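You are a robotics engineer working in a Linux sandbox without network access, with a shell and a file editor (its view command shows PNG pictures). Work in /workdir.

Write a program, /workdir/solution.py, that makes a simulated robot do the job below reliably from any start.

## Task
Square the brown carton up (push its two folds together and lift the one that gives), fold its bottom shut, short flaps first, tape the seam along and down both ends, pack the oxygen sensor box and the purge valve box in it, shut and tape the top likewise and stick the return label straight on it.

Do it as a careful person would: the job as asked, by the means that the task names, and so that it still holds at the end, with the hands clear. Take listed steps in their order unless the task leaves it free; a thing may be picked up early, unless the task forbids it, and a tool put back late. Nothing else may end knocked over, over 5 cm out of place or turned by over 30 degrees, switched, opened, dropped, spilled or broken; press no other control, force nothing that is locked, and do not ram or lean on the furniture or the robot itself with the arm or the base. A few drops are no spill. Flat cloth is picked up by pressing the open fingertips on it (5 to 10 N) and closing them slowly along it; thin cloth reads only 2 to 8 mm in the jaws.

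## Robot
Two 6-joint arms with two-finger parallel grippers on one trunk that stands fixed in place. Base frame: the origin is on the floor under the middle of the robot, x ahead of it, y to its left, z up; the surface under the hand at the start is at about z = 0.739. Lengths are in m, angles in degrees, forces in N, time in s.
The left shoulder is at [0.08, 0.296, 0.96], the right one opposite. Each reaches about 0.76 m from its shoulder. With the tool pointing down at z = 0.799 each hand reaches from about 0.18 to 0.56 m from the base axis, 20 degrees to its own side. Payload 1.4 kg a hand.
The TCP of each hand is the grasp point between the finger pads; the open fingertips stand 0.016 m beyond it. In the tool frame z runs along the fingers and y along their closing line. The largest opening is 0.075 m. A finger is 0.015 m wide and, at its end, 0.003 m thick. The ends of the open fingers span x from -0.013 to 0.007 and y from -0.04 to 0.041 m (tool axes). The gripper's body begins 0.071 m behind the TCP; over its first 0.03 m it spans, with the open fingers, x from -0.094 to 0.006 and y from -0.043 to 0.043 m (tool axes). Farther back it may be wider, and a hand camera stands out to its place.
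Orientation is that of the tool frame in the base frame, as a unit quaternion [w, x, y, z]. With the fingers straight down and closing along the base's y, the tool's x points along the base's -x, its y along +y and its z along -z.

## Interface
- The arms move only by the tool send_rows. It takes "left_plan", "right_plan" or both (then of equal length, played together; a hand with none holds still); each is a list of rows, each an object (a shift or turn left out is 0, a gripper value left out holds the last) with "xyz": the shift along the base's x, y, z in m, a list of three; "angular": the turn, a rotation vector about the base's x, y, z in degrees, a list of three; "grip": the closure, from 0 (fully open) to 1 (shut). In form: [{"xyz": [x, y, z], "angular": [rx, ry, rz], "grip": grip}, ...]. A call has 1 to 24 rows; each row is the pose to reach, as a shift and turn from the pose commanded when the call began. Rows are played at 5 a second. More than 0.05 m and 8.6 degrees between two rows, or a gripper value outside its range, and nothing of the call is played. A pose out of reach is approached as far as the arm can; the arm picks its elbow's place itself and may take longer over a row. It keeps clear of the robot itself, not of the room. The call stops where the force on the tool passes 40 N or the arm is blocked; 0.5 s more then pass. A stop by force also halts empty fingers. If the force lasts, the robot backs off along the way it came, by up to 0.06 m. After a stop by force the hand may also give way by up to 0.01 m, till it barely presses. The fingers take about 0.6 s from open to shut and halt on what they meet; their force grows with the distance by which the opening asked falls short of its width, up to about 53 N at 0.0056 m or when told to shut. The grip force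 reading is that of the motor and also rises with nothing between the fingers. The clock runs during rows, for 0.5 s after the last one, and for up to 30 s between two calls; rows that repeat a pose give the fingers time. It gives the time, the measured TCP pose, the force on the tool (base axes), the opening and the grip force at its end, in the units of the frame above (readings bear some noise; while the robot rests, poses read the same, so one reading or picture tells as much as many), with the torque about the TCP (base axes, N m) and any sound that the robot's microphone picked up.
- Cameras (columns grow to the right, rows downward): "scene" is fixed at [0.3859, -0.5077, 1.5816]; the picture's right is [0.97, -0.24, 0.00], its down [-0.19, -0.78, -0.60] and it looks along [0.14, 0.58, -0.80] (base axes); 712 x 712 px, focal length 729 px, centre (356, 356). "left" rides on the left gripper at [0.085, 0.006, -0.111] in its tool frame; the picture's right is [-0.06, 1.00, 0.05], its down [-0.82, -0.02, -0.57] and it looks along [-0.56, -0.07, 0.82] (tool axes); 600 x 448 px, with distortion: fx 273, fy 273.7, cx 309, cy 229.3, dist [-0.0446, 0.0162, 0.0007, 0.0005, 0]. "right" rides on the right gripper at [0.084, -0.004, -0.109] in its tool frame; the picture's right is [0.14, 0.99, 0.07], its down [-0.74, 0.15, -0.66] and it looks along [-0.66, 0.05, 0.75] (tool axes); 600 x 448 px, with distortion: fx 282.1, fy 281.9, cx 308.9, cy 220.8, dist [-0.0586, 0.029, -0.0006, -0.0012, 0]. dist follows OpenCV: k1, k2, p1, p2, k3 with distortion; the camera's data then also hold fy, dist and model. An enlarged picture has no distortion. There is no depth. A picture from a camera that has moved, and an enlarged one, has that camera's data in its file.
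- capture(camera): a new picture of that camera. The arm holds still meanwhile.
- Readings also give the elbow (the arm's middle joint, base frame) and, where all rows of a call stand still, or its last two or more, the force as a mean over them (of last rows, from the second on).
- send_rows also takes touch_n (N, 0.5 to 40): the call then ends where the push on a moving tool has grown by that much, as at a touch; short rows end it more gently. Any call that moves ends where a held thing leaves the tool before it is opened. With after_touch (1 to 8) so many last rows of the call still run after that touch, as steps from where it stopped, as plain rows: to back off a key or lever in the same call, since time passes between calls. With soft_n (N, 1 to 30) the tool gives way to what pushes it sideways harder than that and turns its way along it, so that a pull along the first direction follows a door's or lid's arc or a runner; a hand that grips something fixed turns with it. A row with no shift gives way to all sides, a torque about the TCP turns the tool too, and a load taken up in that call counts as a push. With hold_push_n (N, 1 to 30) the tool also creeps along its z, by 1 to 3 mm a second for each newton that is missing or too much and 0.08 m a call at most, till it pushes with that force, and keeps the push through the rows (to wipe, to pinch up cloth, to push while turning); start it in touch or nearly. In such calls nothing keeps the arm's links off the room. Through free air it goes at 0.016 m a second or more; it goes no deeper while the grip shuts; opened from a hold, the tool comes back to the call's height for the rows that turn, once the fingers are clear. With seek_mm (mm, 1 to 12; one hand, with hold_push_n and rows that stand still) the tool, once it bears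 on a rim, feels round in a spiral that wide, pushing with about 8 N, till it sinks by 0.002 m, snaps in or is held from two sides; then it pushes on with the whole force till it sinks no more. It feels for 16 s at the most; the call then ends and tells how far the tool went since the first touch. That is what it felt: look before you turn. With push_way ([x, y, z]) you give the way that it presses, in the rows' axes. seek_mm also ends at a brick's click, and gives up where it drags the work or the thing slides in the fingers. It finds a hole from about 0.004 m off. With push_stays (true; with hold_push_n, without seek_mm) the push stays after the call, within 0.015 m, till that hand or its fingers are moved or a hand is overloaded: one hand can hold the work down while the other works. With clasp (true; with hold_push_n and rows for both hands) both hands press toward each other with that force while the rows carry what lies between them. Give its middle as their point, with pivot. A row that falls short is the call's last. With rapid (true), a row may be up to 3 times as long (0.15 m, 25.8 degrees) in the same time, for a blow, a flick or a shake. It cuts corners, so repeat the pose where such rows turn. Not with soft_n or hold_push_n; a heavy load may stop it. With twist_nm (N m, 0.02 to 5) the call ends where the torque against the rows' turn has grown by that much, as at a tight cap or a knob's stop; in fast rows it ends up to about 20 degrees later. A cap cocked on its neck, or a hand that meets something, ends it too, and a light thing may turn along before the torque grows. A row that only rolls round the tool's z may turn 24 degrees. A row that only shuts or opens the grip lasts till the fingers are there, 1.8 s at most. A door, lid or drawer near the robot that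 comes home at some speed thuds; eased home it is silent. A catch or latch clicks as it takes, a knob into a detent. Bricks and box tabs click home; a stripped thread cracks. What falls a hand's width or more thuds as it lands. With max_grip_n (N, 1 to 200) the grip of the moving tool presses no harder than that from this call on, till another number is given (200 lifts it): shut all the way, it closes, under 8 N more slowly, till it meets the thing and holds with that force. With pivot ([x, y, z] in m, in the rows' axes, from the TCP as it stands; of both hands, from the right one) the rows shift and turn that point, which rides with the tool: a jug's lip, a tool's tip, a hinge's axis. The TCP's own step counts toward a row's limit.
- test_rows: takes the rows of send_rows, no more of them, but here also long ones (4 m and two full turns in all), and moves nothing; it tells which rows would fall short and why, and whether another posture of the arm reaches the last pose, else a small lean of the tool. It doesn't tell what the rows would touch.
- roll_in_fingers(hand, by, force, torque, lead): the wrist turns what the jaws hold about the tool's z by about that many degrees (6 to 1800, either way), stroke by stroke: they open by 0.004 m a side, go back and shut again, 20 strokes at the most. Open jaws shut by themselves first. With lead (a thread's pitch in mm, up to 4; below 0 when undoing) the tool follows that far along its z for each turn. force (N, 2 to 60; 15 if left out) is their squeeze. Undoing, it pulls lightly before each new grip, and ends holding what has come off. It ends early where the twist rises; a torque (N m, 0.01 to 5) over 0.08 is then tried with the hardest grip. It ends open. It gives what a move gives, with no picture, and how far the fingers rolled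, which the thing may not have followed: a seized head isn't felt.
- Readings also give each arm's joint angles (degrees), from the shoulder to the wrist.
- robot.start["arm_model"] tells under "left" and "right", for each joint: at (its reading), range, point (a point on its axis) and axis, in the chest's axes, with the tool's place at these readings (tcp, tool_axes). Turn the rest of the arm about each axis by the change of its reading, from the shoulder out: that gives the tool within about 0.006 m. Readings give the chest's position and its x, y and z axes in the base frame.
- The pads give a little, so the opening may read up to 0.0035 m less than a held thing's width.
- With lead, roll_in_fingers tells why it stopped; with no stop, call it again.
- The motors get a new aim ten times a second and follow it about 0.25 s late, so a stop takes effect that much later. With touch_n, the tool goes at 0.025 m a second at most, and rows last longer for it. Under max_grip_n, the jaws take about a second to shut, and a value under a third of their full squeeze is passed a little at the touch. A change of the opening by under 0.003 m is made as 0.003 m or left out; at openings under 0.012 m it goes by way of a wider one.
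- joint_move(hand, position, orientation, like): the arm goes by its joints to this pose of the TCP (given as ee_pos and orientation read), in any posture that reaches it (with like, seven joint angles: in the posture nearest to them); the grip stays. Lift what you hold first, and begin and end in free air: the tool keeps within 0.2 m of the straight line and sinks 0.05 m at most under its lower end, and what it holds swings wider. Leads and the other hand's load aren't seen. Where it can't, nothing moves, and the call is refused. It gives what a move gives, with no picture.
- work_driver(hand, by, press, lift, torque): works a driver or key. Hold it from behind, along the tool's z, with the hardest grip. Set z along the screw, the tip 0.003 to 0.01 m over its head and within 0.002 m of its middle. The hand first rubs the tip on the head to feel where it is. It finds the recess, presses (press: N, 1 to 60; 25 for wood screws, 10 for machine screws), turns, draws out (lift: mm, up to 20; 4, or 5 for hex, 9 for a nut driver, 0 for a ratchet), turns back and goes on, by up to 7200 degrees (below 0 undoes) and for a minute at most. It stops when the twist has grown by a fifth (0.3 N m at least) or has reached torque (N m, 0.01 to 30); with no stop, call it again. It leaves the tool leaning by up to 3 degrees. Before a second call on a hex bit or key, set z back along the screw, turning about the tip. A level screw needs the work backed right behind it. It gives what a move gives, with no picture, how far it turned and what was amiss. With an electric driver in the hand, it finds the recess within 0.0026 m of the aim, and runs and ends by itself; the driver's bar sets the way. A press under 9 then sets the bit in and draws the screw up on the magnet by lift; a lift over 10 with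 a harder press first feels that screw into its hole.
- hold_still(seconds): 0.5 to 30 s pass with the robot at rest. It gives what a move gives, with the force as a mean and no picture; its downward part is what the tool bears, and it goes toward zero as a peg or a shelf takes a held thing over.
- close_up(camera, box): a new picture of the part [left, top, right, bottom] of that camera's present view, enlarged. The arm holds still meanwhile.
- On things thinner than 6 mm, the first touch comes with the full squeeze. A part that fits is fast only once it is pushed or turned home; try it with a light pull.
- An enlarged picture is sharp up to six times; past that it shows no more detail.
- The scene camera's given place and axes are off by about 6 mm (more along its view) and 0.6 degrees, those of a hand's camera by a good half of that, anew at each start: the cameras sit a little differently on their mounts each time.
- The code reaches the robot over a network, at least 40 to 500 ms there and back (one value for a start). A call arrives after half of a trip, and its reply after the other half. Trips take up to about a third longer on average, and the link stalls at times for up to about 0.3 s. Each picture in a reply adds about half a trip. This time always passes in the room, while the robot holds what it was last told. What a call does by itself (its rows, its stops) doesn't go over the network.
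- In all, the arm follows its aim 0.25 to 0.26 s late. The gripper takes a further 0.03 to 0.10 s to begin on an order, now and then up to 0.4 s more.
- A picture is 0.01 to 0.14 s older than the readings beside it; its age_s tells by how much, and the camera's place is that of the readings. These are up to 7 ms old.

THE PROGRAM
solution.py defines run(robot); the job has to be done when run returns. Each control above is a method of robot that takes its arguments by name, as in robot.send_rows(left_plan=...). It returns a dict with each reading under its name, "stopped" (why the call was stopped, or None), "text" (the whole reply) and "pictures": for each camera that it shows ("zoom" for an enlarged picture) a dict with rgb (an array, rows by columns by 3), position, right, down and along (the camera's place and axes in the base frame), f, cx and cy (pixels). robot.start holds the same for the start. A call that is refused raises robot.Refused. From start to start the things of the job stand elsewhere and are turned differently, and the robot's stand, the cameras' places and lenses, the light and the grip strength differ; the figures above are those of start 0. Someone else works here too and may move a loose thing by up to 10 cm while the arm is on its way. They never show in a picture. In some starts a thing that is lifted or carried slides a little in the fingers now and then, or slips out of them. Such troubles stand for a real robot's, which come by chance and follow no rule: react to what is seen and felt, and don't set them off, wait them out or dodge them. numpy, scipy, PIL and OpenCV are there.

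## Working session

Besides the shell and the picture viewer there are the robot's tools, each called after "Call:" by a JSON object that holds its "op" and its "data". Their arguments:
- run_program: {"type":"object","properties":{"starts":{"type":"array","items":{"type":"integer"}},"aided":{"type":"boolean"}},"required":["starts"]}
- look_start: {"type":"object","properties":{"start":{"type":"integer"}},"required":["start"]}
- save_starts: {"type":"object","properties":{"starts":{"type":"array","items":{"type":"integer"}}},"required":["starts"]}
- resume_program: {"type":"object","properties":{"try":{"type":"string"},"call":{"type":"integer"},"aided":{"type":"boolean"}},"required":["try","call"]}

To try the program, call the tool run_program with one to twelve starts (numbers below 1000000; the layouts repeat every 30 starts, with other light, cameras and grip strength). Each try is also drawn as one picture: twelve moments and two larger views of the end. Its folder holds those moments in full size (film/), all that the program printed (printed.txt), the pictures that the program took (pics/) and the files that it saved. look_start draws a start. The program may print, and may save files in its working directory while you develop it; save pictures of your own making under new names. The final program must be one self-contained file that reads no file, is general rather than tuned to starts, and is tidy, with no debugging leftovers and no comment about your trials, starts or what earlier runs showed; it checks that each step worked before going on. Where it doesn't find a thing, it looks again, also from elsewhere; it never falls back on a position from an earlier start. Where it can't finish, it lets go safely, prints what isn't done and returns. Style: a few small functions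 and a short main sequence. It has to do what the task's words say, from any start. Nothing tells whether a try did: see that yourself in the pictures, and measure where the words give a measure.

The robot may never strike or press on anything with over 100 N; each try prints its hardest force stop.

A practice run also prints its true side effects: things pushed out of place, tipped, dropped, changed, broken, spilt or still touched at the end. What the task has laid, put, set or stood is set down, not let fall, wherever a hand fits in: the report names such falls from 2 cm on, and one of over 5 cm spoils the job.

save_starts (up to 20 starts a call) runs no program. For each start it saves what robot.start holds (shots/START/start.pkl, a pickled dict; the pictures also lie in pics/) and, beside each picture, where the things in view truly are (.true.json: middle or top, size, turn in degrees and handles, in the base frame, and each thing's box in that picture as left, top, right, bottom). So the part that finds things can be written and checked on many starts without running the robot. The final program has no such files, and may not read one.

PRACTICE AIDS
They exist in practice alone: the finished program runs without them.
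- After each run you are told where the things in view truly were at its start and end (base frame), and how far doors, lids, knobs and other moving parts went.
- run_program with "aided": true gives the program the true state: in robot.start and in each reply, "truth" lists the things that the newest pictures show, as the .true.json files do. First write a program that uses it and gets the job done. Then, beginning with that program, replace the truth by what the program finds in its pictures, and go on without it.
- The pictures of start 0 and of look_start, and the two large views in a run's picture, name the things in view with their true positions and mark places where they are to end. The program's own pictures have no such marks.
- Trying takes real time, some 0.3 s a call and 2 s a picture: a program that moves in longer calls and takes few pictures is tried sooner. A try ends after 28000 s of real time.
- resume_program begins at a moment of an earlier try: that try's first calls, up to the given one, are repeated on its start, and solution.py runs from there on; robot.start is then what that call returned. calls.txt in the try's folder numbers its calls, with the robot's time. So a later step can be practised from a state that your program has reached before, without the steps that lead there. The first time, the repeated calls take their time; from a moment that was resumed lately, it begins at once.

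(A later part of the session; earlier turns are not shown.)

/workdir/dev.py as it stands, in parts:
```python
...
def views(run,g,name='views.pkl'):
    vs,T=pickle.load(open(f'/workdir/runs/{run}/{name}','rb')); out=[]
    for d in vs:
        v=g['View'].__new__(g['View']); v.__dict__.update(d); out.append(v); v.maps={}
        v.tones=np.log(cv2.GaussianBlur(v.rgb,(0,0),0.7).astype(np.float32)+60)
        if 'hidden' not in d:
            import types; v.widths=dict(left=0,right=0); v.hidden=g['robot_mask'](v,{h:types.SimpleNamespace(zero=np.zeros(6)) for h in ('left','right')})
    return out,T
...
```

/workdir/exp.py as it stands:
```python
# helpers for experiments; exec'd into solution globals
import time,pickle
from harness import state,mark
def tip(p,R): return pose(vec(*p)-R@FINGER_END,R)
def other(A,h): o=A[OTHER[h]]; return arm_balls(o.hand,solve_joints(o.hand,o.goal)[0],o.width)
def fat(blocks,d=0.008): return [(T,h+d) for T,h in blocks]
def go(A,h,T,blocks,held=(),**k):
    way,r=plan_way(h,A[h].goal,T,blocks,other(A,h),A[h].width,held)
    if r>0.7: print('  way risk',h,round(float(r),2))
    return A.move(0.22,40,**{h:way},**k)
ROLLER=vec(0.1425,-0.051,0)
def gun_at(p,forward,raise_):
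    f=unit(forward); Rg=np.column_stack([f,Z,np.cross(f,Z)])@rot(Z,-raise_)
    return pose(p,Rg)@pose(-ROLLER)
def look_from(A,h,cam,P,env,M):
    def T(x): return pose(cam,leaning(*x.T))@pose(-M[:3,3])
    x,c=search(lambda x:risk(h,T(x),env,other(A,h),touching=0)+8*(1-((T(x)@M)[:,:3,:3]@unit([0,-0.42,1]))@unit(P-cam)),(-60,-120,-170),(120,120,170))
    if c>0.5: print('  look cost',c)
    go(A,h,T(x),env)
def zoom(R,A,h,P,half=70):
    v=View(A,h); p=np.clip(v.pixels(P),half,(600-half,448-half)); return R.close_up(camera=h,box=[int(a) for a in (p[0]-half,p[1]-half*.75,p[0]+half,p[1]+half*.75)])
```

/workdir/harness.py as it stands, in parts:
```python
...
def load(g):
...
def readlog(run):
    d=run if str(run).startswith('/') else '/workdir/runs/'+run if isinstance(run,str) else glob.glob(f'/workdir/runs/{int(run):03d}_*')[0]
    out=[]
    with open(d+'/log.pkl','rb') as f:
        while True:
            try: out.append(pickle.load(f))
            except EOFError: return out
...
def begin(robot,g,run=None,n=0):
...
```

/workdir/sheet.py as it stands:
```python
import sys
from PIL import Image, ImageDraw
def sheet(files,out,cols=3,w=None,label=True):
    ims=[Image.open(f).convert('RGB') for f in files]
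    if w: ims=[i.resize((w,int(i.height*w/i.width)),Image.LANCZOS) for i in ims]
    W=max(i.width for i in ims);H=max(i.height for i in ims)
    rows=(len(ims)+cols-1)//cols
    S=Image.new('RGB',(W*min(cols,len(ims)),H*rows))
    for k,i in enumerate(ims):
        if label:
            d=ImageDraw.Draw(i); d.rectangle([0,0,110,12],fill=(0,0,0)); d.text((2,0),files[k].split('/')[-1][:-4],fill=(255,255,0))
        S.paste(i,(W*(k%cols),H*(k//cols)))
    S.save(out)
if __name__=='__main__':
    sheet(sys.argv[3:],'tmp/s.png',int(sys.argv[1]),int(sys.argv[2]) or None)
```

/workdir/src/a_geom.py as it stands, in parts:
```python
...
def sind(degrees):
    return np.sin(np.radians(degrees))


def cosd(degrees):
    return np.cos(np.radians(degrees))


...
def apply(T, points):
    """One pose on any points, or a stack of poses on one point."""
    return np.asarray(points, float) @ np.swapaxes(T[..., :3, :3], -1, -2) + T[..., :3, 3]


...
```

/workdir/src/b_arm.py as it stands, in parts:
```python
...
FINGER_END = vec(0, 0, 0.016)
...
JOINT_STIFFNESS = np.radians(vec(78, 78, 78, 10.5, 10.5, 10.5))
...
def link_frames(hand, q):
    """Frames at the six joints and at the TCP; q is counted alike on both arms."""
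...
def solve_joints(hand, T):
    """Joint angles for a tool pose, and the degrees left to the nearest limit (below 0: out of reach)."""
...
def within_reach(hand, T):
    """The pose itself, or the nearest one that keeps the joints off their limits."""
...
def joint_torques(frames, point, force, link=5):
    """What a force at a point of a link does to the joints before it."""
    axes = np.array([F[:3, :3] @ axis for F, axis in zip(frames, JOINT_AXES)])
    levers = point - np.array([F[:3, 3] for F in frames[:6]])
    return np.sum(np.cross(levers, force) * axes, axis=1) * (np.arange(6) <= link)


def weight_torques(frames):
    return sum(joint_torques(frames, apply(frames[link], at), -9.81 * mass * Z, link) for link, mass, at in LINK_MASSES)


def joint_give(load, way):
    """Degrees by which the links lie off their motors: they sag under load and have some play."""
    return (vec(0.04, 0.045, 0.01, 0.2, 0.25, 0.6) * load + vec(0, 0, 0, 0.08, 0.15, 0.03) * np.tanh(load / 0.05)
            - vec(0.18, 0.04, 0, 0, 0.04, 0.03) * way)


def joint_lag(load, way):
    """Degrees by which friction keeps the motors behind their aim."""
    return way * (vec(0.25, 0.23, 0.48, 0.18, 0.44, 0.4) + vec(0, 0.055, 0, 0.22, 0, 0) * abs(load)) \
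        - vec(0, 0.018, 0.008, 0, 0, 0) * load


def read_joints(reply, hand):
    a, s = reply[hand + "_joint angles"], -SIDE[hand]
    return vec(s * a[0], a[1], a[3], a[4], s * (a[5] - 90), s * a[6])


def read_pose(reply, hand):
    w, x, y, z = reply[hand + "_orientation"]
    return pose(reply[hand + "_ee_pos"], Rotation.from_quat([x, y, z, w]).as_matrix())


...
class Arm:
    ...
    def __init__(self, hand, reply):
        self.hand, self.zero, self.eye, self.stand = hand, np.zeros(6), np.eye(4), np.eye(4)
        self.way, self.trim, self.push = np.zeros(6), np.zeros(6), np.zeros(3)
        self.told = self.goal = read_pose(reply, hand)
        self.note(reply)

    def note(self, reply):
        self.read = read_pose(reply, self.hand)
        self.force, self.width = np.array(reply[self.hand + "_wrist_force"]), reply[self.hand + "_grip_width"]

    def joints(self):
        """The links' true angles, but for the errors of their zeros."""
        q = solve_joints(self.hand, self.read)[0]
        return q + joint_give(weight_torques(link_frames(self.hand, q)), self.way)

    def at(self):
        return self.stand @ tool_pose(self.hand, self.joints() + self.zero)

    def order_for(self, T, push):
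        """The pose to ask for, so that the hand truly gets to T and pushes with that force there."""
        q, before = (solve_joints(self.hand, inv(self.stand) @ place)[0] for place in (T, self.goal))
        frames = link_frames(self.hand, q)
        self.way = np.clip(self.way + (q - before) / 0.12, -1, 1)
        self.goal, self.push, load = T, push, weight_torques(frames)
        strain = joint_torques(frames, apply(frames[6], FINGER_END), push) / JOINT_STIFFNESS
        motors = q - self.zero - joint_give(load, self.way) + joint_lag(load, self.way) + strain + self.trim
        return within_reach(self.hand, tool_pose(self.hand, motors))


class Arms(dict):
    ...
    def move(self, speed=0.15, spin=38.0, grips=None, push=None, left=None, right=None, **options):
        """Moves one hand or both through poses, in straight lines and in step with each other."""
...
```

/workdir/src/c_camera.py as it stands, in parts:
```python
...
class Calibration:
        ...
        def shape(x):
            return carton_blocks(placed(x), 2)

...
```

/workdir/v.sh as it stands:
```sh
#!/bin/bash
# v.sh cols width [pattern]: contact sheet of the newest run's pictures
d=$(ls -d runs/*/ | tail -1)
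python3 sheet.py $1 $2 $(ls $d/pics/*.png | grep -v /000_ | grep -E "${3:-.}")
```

Call:
{"op": "resume_program", "data": {"try": "017_start0", "call": 25, "aided": true}}

```text
start 0: the program ran to its end; ended at 70 s after 28 calls; force stops 0; side effects: ship gun is still touched; picture: runs/023_start0/film.png
truly, at the start (base frame, m): brown carton middle [0.465, -0.003, 0.741], turned -92.0 degrees; oxygen sensor box middle [0.473, 0.309, 0.757], turned 55.0 degrees; brown carton inside top [0.42, -0.001, 0.827], turned -92.0 degrees; purge valve box middle [0.351, 0.18, 0.76], turned -25.0 degrees; return label middle [0.58, 0.249, 0.814], turned -88.0 degrees; brown carton front bottom flap middle [0.371, 0.001, 0.741], turned to 0.0 degrees (shut 90.0, open 0.0); brown carton left bottom flap middle [0.376, 0.036, 0.748], turned to 0.0 degrees (shut 90.0, open 0.0); brown carton back bottom flap middle [0.364, -0.168, 0.751], turned to 0.0 degrees (shut 90.0, open 0.0); brown carton right bottom flap middle [0.366, -0.204, 0.744], turned to -0.0 degrees (shut 90.0, open 0.0); brown carton left wall middle [0.466, 0.033, 0.748], turned to 2.0 degrees (shut 90.0, open 0.0); brown carton back wall middle [0.458, -0.172, 0.751], turned to 178.0 degrees (shut 90.0, open 0.0); brown carton right wall middle [0.456, -0.208, 0.744], turned to 2.0 degrees (shut 90.0, open 0.0); brown carton left top flap middle [0.556, 0.029, 0.748], turned to 0.0 degrees (shut 90.0, open 0.0); brown carton front top flap middle [0.558, -0.006, 0.741], turned to 0.0 degrees (shut 90.0, open 0.0); brown carton back top flap middle [0.551, -0.176, 0.751], turned to 0.0 degrees (shut 90.0, open 0.0); label feeder middle [0.606, 0.25, 0.776], turned -88.0 degrees
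truly, at the end (base frame, m): oxygen sensor box middle [0.473, 0.309, 0.757], turned 55.0 degrees; brown carton inside top [0.42, -0.001, 0.827], turned -92.0 degrees; purge valve box middle [0.351, 0.18, 0.76], turned -25.0 degrees; return label middle [0.58, 0.249, 0.814], turned -88.0 degrees; red tape gun middle [0.33, -0.206, 0.914], turned -8.0 degrees; brown carton back wall middle [0.458, -0.172, 0.751], turned to 178.0 degrees (shut 90.0, open 0.0); brown carton back bottom flap middle [0.364, -0.168, 0.751], turned to 0.0 degrees (shut 90.0, open 0.0); brown carton right wall middle [0.456, -0.208, 0.744], turned to 2.0 degrees (shut 90.0, open 0.0); brown carton front bottom flap middle [0.371, 0.001, 0.741], turned to -0.0 degrees (shut 90.0, open 0.0); brown carton left wall middle [0.466, 0.033, 0.748], turned to 2.0 degrees (shut 90.0, open 0.0); brown carton right bottom flap middle [0.366, -0.204, 0.744], turned to 0.0 degrees (shut 90.0, open 0.0); brown carton back top flap middle [0.551, -0.176, 0.75], turned to 0.4 degrees (shut 90.0, open 0.0); brown carton left bottom flap middle [0.376, 0.036, 0.748], turned to 0.0 degrees (shut 90.0, open 0.0); brown carton front top flap middle [0.558, -0.006, 0.741], turned to -0.0 degrees (shut 90.0, open 0.0); brown carton right top flap middle [0.546, -0.211, 0.744], turned to 0.0 degrees (shut 90.0, open 0.0); brown carton left top flap middle [0.556, 0.029, 0.748], turned to 0.0 degrees (shut 90.0, open 0.0)
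truly, parts that move: brown carton front bottom flap turns from 90 (shut) to 0 (open) degrees: 0 at the start, 0 to 0 on the way, -0 at the end; brown carton left bottom flap turns from 90 (shut) to 0 (open) degrees: 0 at the start, 0 to 0 on the way, 0 at the end; brown carton back bottom flap turns from 90 (shut) to 0 (open) degrees: 0 at the start, 0 to 0 on the way, 0 at the end; brown carton right bottom flap turns from 90 (shut) to 0 (open) degrees: -0 at the start, -0 to -0 on the way, 0 at the end; brown carton left wall turns from 90 (shut) to 0 (open) degrees: 2 at the start, 2 to 2 on the way, 2 at the end; brown carton back wall turns from 90 (shut) to 0 (open) degrees: 178 at the start, 178 to 178 on the way, 178 at the end; brown carton right wall turns from 90 (shut) to 0 (open) degrees: 2 at the start, 2 to 2 on the way, 2 at the end; brown carton left top flap turns from 90 (shut) to 0 (open) degrees: 0 at the start, 0 to 0 on the way, 0 at the end
w 0.0219
(array([ -8.893,  20.914, 121.451,   7.158, -55.156,  78.038]), np.float64(32.84443779542483))
35 over roller [ 0.528 -0.214  0.042] [ 1.8 -0.8 -4.1] 0.0219 slip [ 3. -0. -3.] [] []
MARK gun 36
40 press roller [ 0.555 -0.208  0.022] [-0.7 -0.3  4.1] 0.0219 slip [ 1.  1. -6.] [] []
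43 0.52 roller [ 0.532 -0.21   0.022] [ 2.5 -0.1  3.3] 0.0219 slip [ 1.  2. -4.] [] []
46 0.47 roller [ 0.485 -0.215  0.022] [ 2.5 -0.9  2.1] 0.0219 slip [ 2.  2. -3.] [] []
49 0.42 roller [ 0.435 -0.22   0.022] [ 2.9 -0.1  2.4] 0.0219 slip [ 1.  3. -4.] [] []
MARK laid 50
53 lift roller [ 0.37  -0.211  0.03 ] [ 1.4  0.5 -6.2] 0.0219 slip [ 1.  1. -4.] [] []
```

```bash
cd /workdir && ./v.sh 3 480 zoom
```

```text
(no output)
```

View /workdir/tmp/s.png

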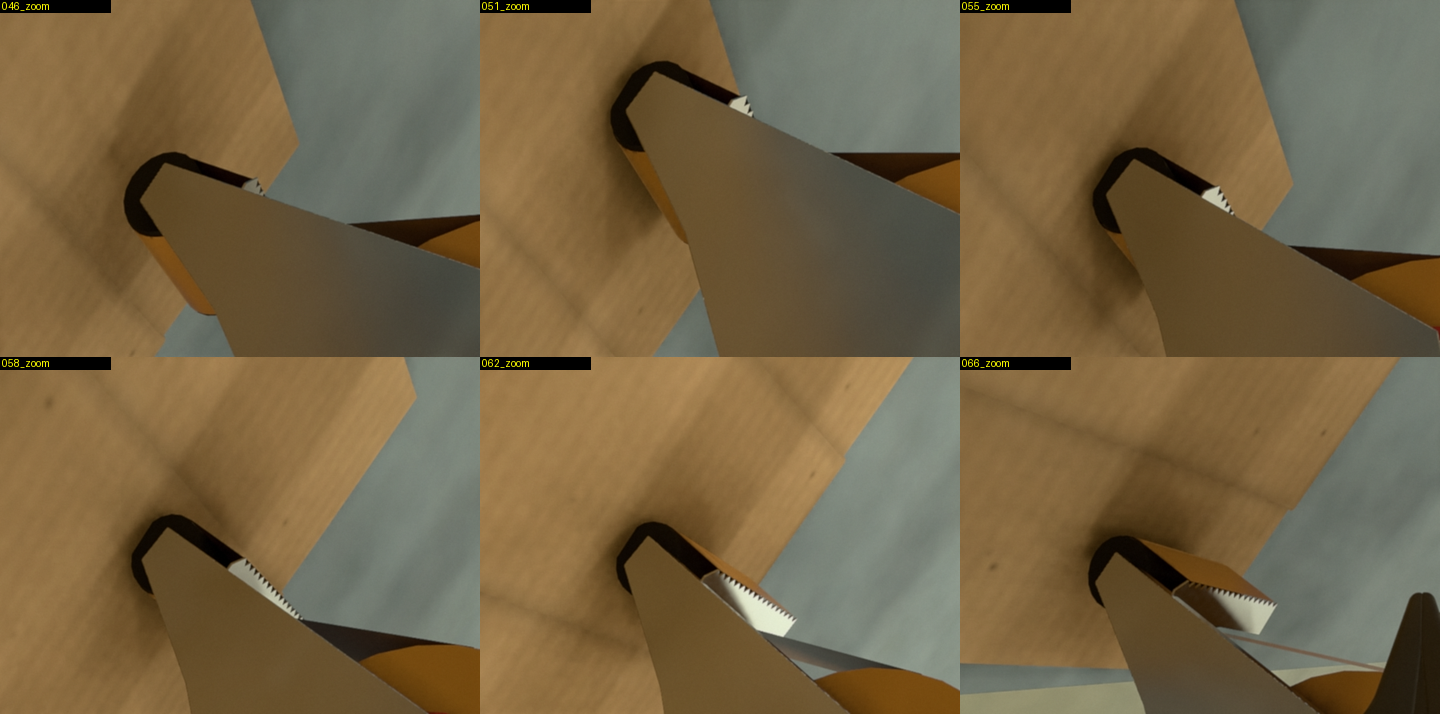

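```bash
cd /workdir && cat > tmp/t.py <<'EOF'
import sys,time,pickle; sys.path.insert(0,'/workdir')
import harness,dev; harness.load(globals()); exec(open('/workdir/exp.py').read())
L=harness.readlog('023_start0'); H=tip((-0.04,-0.0175,-0.014),aim([sind(40),0,-cosd(40)],-X))
for l in L[25:]:
    if l['name']=='send_rows' and 'right_plan' in l['args']:
        a=l['arms']['right']; q=read_joints(l['reply'],'right'); F=link_frames('right',q)
        e=solve_joints('right',a['told'])[0]-q-joint_lag(weight_torques(F),a['way'])
        print(l['n'],e.round(1),(-joint_torques(F,apply(F[6]@inv(H),(0.02,0,0)),-4.4*Z)/JOINT_STIFFNESS).round(1),l['reply']['right_wrist_force'],l['reply']['right_wrist_torque'],(apply(F[6]@inv(H),(0.02,0,0))-F[6][:3,3]).round(3))
print(L[37]['reply']['text'][:900])
EOF
python3 tmp/t.py
```

```text
27 [-0.1  0.1 -0.1 -0.4 -0.3  0. ] [-0.  -1.5 -1.  -1.8 -3.   0.3] [-4.0, 2.3, 0.6] [0.0, 0.05, -0.04] [ 0.05   0.052 -0.   ]
28 [-0.   0.2 -0.1 -0.3 -0.2  0.4] [-0.  -1.5 -0.9 -1.8 -3.   0.3] [0.0, 0.1, 0.4] [-0.01, 0.11, -0.04] [ 0.05   0.053 -0.   ]
29 [ 0.1  0.2 -0.1 -0.2 -0.1  0.4] [-0.  -1.5 -0.9 -1.8 -3.   0.3] [1.0, 1.1, 2.0] [-0.09, 0.26, -0.05] [ 0.05   0.053 -0.   ]
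31 [-0.1 -1.4 -1.  -1.4 -2.2  0.2] [-0.  -1.5 -1.  -1.5 -2.9  0.2] [1.4, -1.2, -6.2] [-0.26, 0.18, 0.01] [ 0.05   0.052 -0.004]
32 [ 0.1 -1.4 -0.7 -3.1 -3.8 -0. ] [-0.  -1.3 -1.1 -2.5 -3.5 -0.4] [3.6, -2.3, -3.9] [-0.03, 0.29, 0.02] [ 0.052 -0.007 -0.05 ]
37 [-0.   0.1 -0.   0.2 -1.  -0.3] [-0.  -1.3 -1.  -2.8 -3.5 -0.4] [0.1, -0.1, 2.2] [-0.12, 0.03, -0.1] [ 0.057 -0.004 -0.045]
38 [0.2 1.3 0.9 3.  3.7 0.6] [-0.  -1.3 -1.  -2.8 -3.5 -0.4] [-0.7, -0.3, 4.1] [-0.04, -0.25, -0.07] [ 0.058 -0.004 -0.044]
41 [0.  0.8 0.8 4.3 3.2 1.3] [-0.  -1.2 -1.  -2.8 -3.5 -0.4] [2.5, -0.1, 3.3] [0.12, -0.44, -0.01] [ 0.059 -0.005 -0.042]
44 [0.1 0.4 1.2 3.8 2.6 1.7] [-0.  -1.1 -1.  -2.6 -3.5 -0.4] [2.5, -0.9, 2.1] [0.02, -0.49, 0.0] [ 0.059 -0.006 -0.042]
47 [0.3 0.5 1.  3.6 2.  1.7] [-0.  -0.9 -0.9 -2.4 -3.7 -0.4] [2.9, -0.1, 2.4] [-0.07, -0.51, -0.1] [ 0.059 -0.007 -0.042]
51 [-0.  -0.4 -1.4 -1.5 -3.7 -0.3] [-0.  -0.7 -0.9 -1.8 -3.9 -0.4] [1.4, 0.5, -6.2] [-0.02, 0.18, 0.03] [ 0.053 -0.006 -0.049]
t: 59.2
left_ee_pos: [0.4344, -0.0977, 0.9063]
left_orientation: [0.457, 0.815, 0.354, -0.041]
left_wrist_force: [-0.4, 1.5, 1.2]
left_wrist_torque: [0.04, 0.05, 0.05]
left_grip_width: 0.0
left_grasp_force: 38.8
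left_joint angles: [44.4, 27.8, 0.0, 106.3, -5.5, 68.1, -78.0]
left_elbow: [0.162, 0.2002, 1.194]
right_ee_pos: [0.457, -0.2077, 0.9268]
right_orientation: [-0.055, 0.514, 0.705, 0.485]
right_wrist_force: [-0.7, -0.3, 4.1]
right_wrist_torque: [-0.04, -0.25, -0.07]
right_grip_width: 0.0219
right_grasp_force: 52.3
right_joint angles: [-9.9, 21.4, 0.0, 119.6, 10.1, 36.6, 77.0]
right_elbow: [0.175, -0.32, 1.206]
right joints allow a turn about the tool's z of: [40.0, -200.0]
chest position: [-0.0002, 0.0001, 0.9601]
chest axes: [[1.0, 0.0, 0.0001], [0.0, 1.0, 0.0], [-0.0001, 0.0, 1.0]]
```

```bash
cd /workdir && python3 - <<'EOF'
s=open('src/b_arm.py').read()
s=s.replace('''        self.told = self.goal = read_pose(reply, hand)
        self.note(reply)
''','''        self.told = self.goal = read_pose(reply, hand)
        self.carry()
        self.note(reply)

    def carry(self, weight=0.0, middle=FINGER_END, end=FINGER_END, balls=()):
        """Tells what the hand holds, in the tool's frame: its weight, its working end and its shape."""
        self.weight, self.middle, self.end, self.held = weight, middle, end, balls

    def burden(self, frames):
        return joint_torques(frames, apply(frames[6], self.middle), -self.weight * Z) \\
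            + joint_torques(frames, apply(frames[6], self.end), -self.push)
''')
s=s.replace('''        return q + joint_give(weight_torques(link_frames(self.hand, q)), self.way)''','''        frames = link_frames(self.hand, q)
        return q + joint_give(weight_torques(frames) + self.burden(frames), self.way)''')
a=s.index("        self.goal, self.push, load ="); b=s.index("        return within_reach(self.hand, tool_pose")
s=s[:a]+'''        self.goal, self.push = T, push
        burden = self.burden(frames)
        load = weight_torques(frames) + burden
        motors = q - self.zero - joint_give(load, self.way) + joint_lag(load, self.way) - burden / JOINT_STIFFNESS + self.trim
'''+s[b:]
open('src/b_arm.py','w').write(s)
EOF
cat > solution.py <<'EOF'
import sys; sys.path.insert(0,'/workdir')
import harness,dev; harness.load(globals()); exec(open('/workdir/exp.py').read())
def run(robot):
    R,A=harness.begin(robot,globals(),'023_start0',36); C=R.mem['C']; W=R.mem['W']; z=C[2,3]
    H=tip((-0.04,-0.0175,-0.014),aim([sind(40),0,-cosd(40)],-X)); A['right'].carry(4.4,apply(inv(H),(0.02,0,0)),apply(inv(H),ROLLER))
    def rep(tag):
        Gn=A['right'].at()@inv(H); zoom(R,A,'left',apply(Gn,ROLLER)+0.02*X,90); g=R.fresh.get('red tape gun',{})
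        print(R.n,tag,'roller',(apply(Gn,ROLLER)-z*Z).round(3),'axis',Gn[:3,2].round(2),A['right'].force,'slip',g and (apply(inv(Gn)@W,g['centre'])*1000).round(),g.get('tilt'),set(A.reply)-keys)
    def Q(x,h,a): return gun_at(vec(x,-0.2,z+0.025+h),X,a)@H
    A.move(right=Q(0.5,0.03,50)); keys=set(A.reply); rep('over')
    for a,f in ((50,6),(50,16),(25,12),(85,12),(110,10)):
        A.move(right=Q(0.48,0.03,a)); A.move(0.04,right=Q(0.48,0,a)); A.move(right=Q(0.48,0,a),push=dict(right=-f*Z))
        A.move(0.04,right=Q(0.42,0,a),push=dict(right=-f*Z)); rep((a,f)); A.move(0.04,right=Q(0.42,0.03,a))
EOF
```

```text
(no output)
```

Call:
{"op": "resume_program", "data": {"try": "023_start0", "call": 36, "aided": true}}

```text
start 0: the program ran to its end; ended at 101 s after 38 calls; force stops 0; side effects: ship gun is still touched; picture: runs/024_start0/film.png
truly, at the start (base frame, m): brown carton middle [0.465, -0.003, 0.741], turned -92.0 degrees; oxygen sensor box middle [0.473, 0.309, 0.757], turned 55.0 degrees; brown carton inside top [0.42, -0.001, 0.827], turned -92.0 degrees; purge valve box middle [0.351, 0.18, 0.76], turned -25.0 degrees; return label middle [0.58, 0.249, 0.814], turned -88.0 degrees; brown carton front bottom flap middle [0.371, 0.001, 0.741], turned to 0.0 degrees (shut 90.0, open 0.0); brown carton left bottom flap middle [0.376, 0.036, 0.748], turned to 0.0 degrees (shut 90.0, open 0.0); brown carton back bottom flap middle [0.364, -0.168, 0.751], turned to 0.0 degrees (shut 90.0, open 0.0); brown carton right bottom flap middle [0.366, -0.204, 0.744], turned to -0.0 degrees (shut 90.0, open 0.0); brown carton left wall middle [0.466, 0.033, 0.748], turned to 2.0 degrees (shut 90.0, open 0.0); brown carton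 back wall middle [0.458, -0.172, 0.751], turned to 178.0 degrees (shut 90.0, open 0.0); brown carton right wall middle [0.456, -0.208, 0.744], turned to 2.0 degrees (shut 90.0, open 0.0); brown carton left top flap middle [0.556, 0.029, 0.748], turned to 0.0 degrees (shut 90.0, open 0.0); brown carton front top flap middle [0.558, -0.006, 0.741], turned to 0.0 degrees (shut 90.0, open 0.0); brown carton back top flap middle [0.551, -0.176, 0.751], turned to 0.0 degrees (shut 90.0, open 0.0); label feeder middle [0.606, 0.25, 0.776], turned -88.0 degrees
truly, at the end (base frame, m): oxygen sensor box middle [0.473, 0.309, 0.757], turned 55.0 degrees; brown carton inside top [0.42, -0.001, 0.827], turned -92.0 degrees; purge valve box middle [0.351, 0.18, 0.76], turned -25.0 degrees; return label middle [0.58, 0.249, 0.814], turned -88.0 degrees; red tape gun middle [0.513, -0.207, 0.914], turned 177.0 degrees; brown carton back wall middle [0.458, -0.172, 0.751], turned to 178.0 degrees (shut 90.0, open 0.0); brown carton back bottom flap middle [0.364, -0.168, 0.751], turned to 0.0 degrees (shut 90.0, open 0.0); brown carton right wall middle [0.456, -0.208, 0.744], turned to 2.0 degrees (shut 90.0, open 0.0); brown carton front bottom flap middle [0.371, 0.001, 0.741], turned to -0.0 degrees (shut 90.0, open 0.0); brown carton left wall middle [0.466, 0.033, 0.748], turned to 2.0 degrees (shut 90.0, open 0.0); brown carton right bottom flap middle [0.366, -0.204, 0.744], turned to 0.0 degrees (shut 90.0, open 0.0); brown carton back top flap middle [0.551, -0.176, 0.751], turned to 0.0 degrees (shut 90.0, open 0.0); brown carton left bottom flap middle [0.376, 0.036, 0.748], turned to 0.0 degrees (shut 90.0, open 0.0); brown carton front top flap middle [0.558, -0.006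, 0.741], turned to -0.0 degrees (shut 90.0, open 0.0); brown carton left top flap middle [0.556, 0.029, 0.748], turned to 0.0 degrees (shut 90.0, open 0.0); leaflet middle [0.837, -0.071, 0.872], turned -88.0 degrees
truly, parts that move: brown carton front bottom flap turns from 90 (shut) to 0 (open) degrees: 0 at the start, 0 to 0 on the way, -0 at the end; brown carton left bottom flap turns from 90 (shut) to 0 (open) degrees: 0 at the start, 0 to 0 on the way, 0 at the end; brown carton back bottom flap turns from 90 (shut) to 0 (open) degrees: 0 at the start, 0 to 0 on the way, 0 at the end; brown carton right bottom flap turns from 90 (shut) to 0 (open) degrees: -0 at the start, -0 to -0 on the way, 0 at the end; brown carton left wall turns from 90 (shut) to 0 (open) degrees: 2 at the start, 2 to 2 on the way, 2 at the end; brown carton back wall turns from 90 (shut) to 0 (open) degrees: 178 at the start, 178 to 178 on the way, 178 at the end; brown carton right wall turns from 90 (shut) to 0 (open) degrees: 2 at the start, 2 to 2 on the way, 2 at the end; brown carton left top flap turns from 90 (shut) to 0 (open) degrees: 0 at the start, 0 to 0 on the way, 0 at the end
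39 over roller [ 0.501 -0.202  0.056] axis [-0.01 -1.    0.  ] [ 3.6 -1.7 -4. ] slip [ 2.  1. -4.] 89 set()
45 (50, 6) roller [ 0.421 -0.205  0.023] axis [-0.01 -1.    0.01] [ 2.8 -0.9  0.8] slip [ 2.  2. -3.] 88 set()
52 (50, 16) roller [ 0.425 -0.206  0.021] axis [-0.01 -1.    0.02] [ 3.1 -1.7  8.5] slip [ 2.  3. -3.] 88 set()
59 (25, 12) roller [ 0.42  -0.195  0.017] axis [ 0.05 -1.    0.  ] [1.6 0.3 3.9] slip [ 2.  4. -2.] 89 set()
66 (85, 12) roller [ 0.445 -0.204  0.023] axis [ 0.01 -1.    0.01] [ 3.4 -0.3  7.3] slip [ 1.  2. -3.] 88 set()
  clamp right 0mm 9deg [ -6.  74.  15. 119. -50.  83.]
  clamp right 0mm 8deg [ -6.  75.  15. 118. -50.  83.]
73 (110, 10) roller [ 0.44  -0.186  0.02 ] axis [-0.07 -1.   -0.03] [ 3.7 -0.2  4.9] slip [ 2. -2. -3.] 91 set()
  clamp right 0mm 9deg [ -8.  72.  14. 119. -48.  81.]
```

```bash
cd /workdir && ./v.sh 3 400 zoom
```

```text
(no output)
```

View /workdir/tmp/s.png

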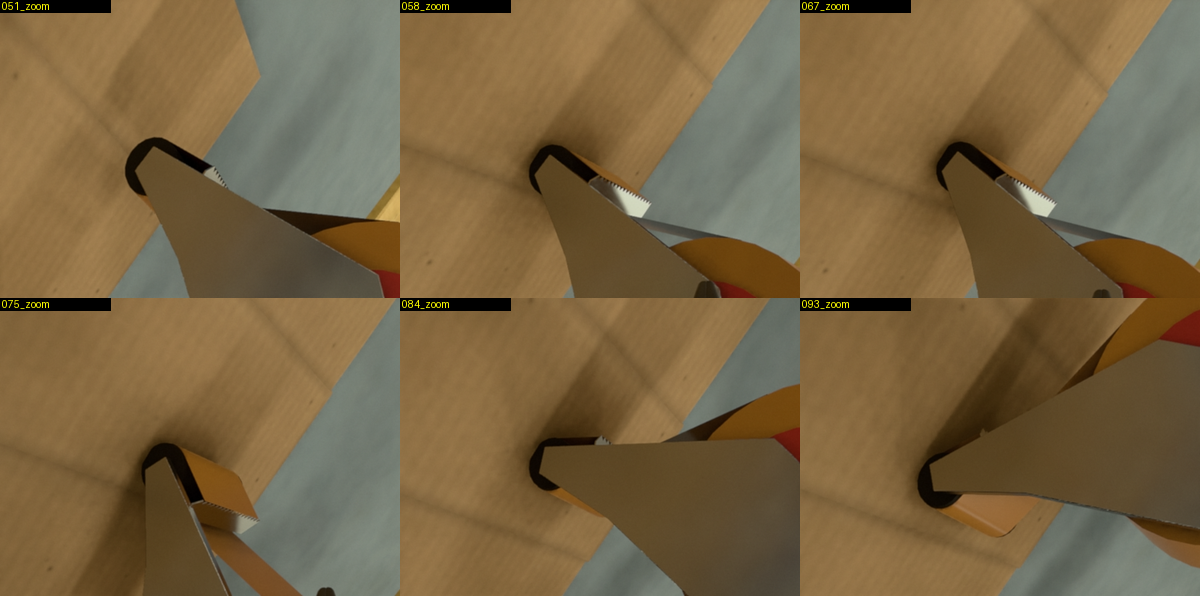

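```bash
cd /workdir; for d in runs/016_*; do stat -c '%y %n' $d/solution.py $d/views.pkl $d/film.png; done; python3 - <<'EOF'
import sys; sys.path.insert(0,'/workdir')
import harness,pickle,glob
for r in ('016_start0','016_start7','016_start16'):
    T=pickle.load(open(f'runs/{r}/views.pkl','rb'))[1]; print(T['leaflet'],T['red tape gun'],[n for n in T if 'carton' not in n])
EOF
```

```text
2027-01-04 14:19:28.867441684 +0000 runs/016_start0/solution.py
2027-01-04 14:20:02.078280171 +0000 runs/016_start0/views.pkl
1970-01-01 00:00:00.000000000 +0000 runs/016_start0/film.png
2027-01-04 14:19:28.616071524 +0000 runs/016_start16/solution.py
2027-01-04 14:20:06.124876793 +0000 runs/016_start16/views.pkl
1970-01-01 00:00:00.000000000 +0000 runs/016_start16/film.png
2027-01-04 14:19:33.971719305 +0000 runs/016_start7/solution.py
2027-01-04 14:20:06.974280377 +0000 runs/016_start7/views.pkl
1970-01-01 00:00:00.000000000 +0000 runs/016_start7/film.pngTraceback (most recent call last):
  File "<stdin>", line 4, in <module>
KeyError: 'leaflet'
```

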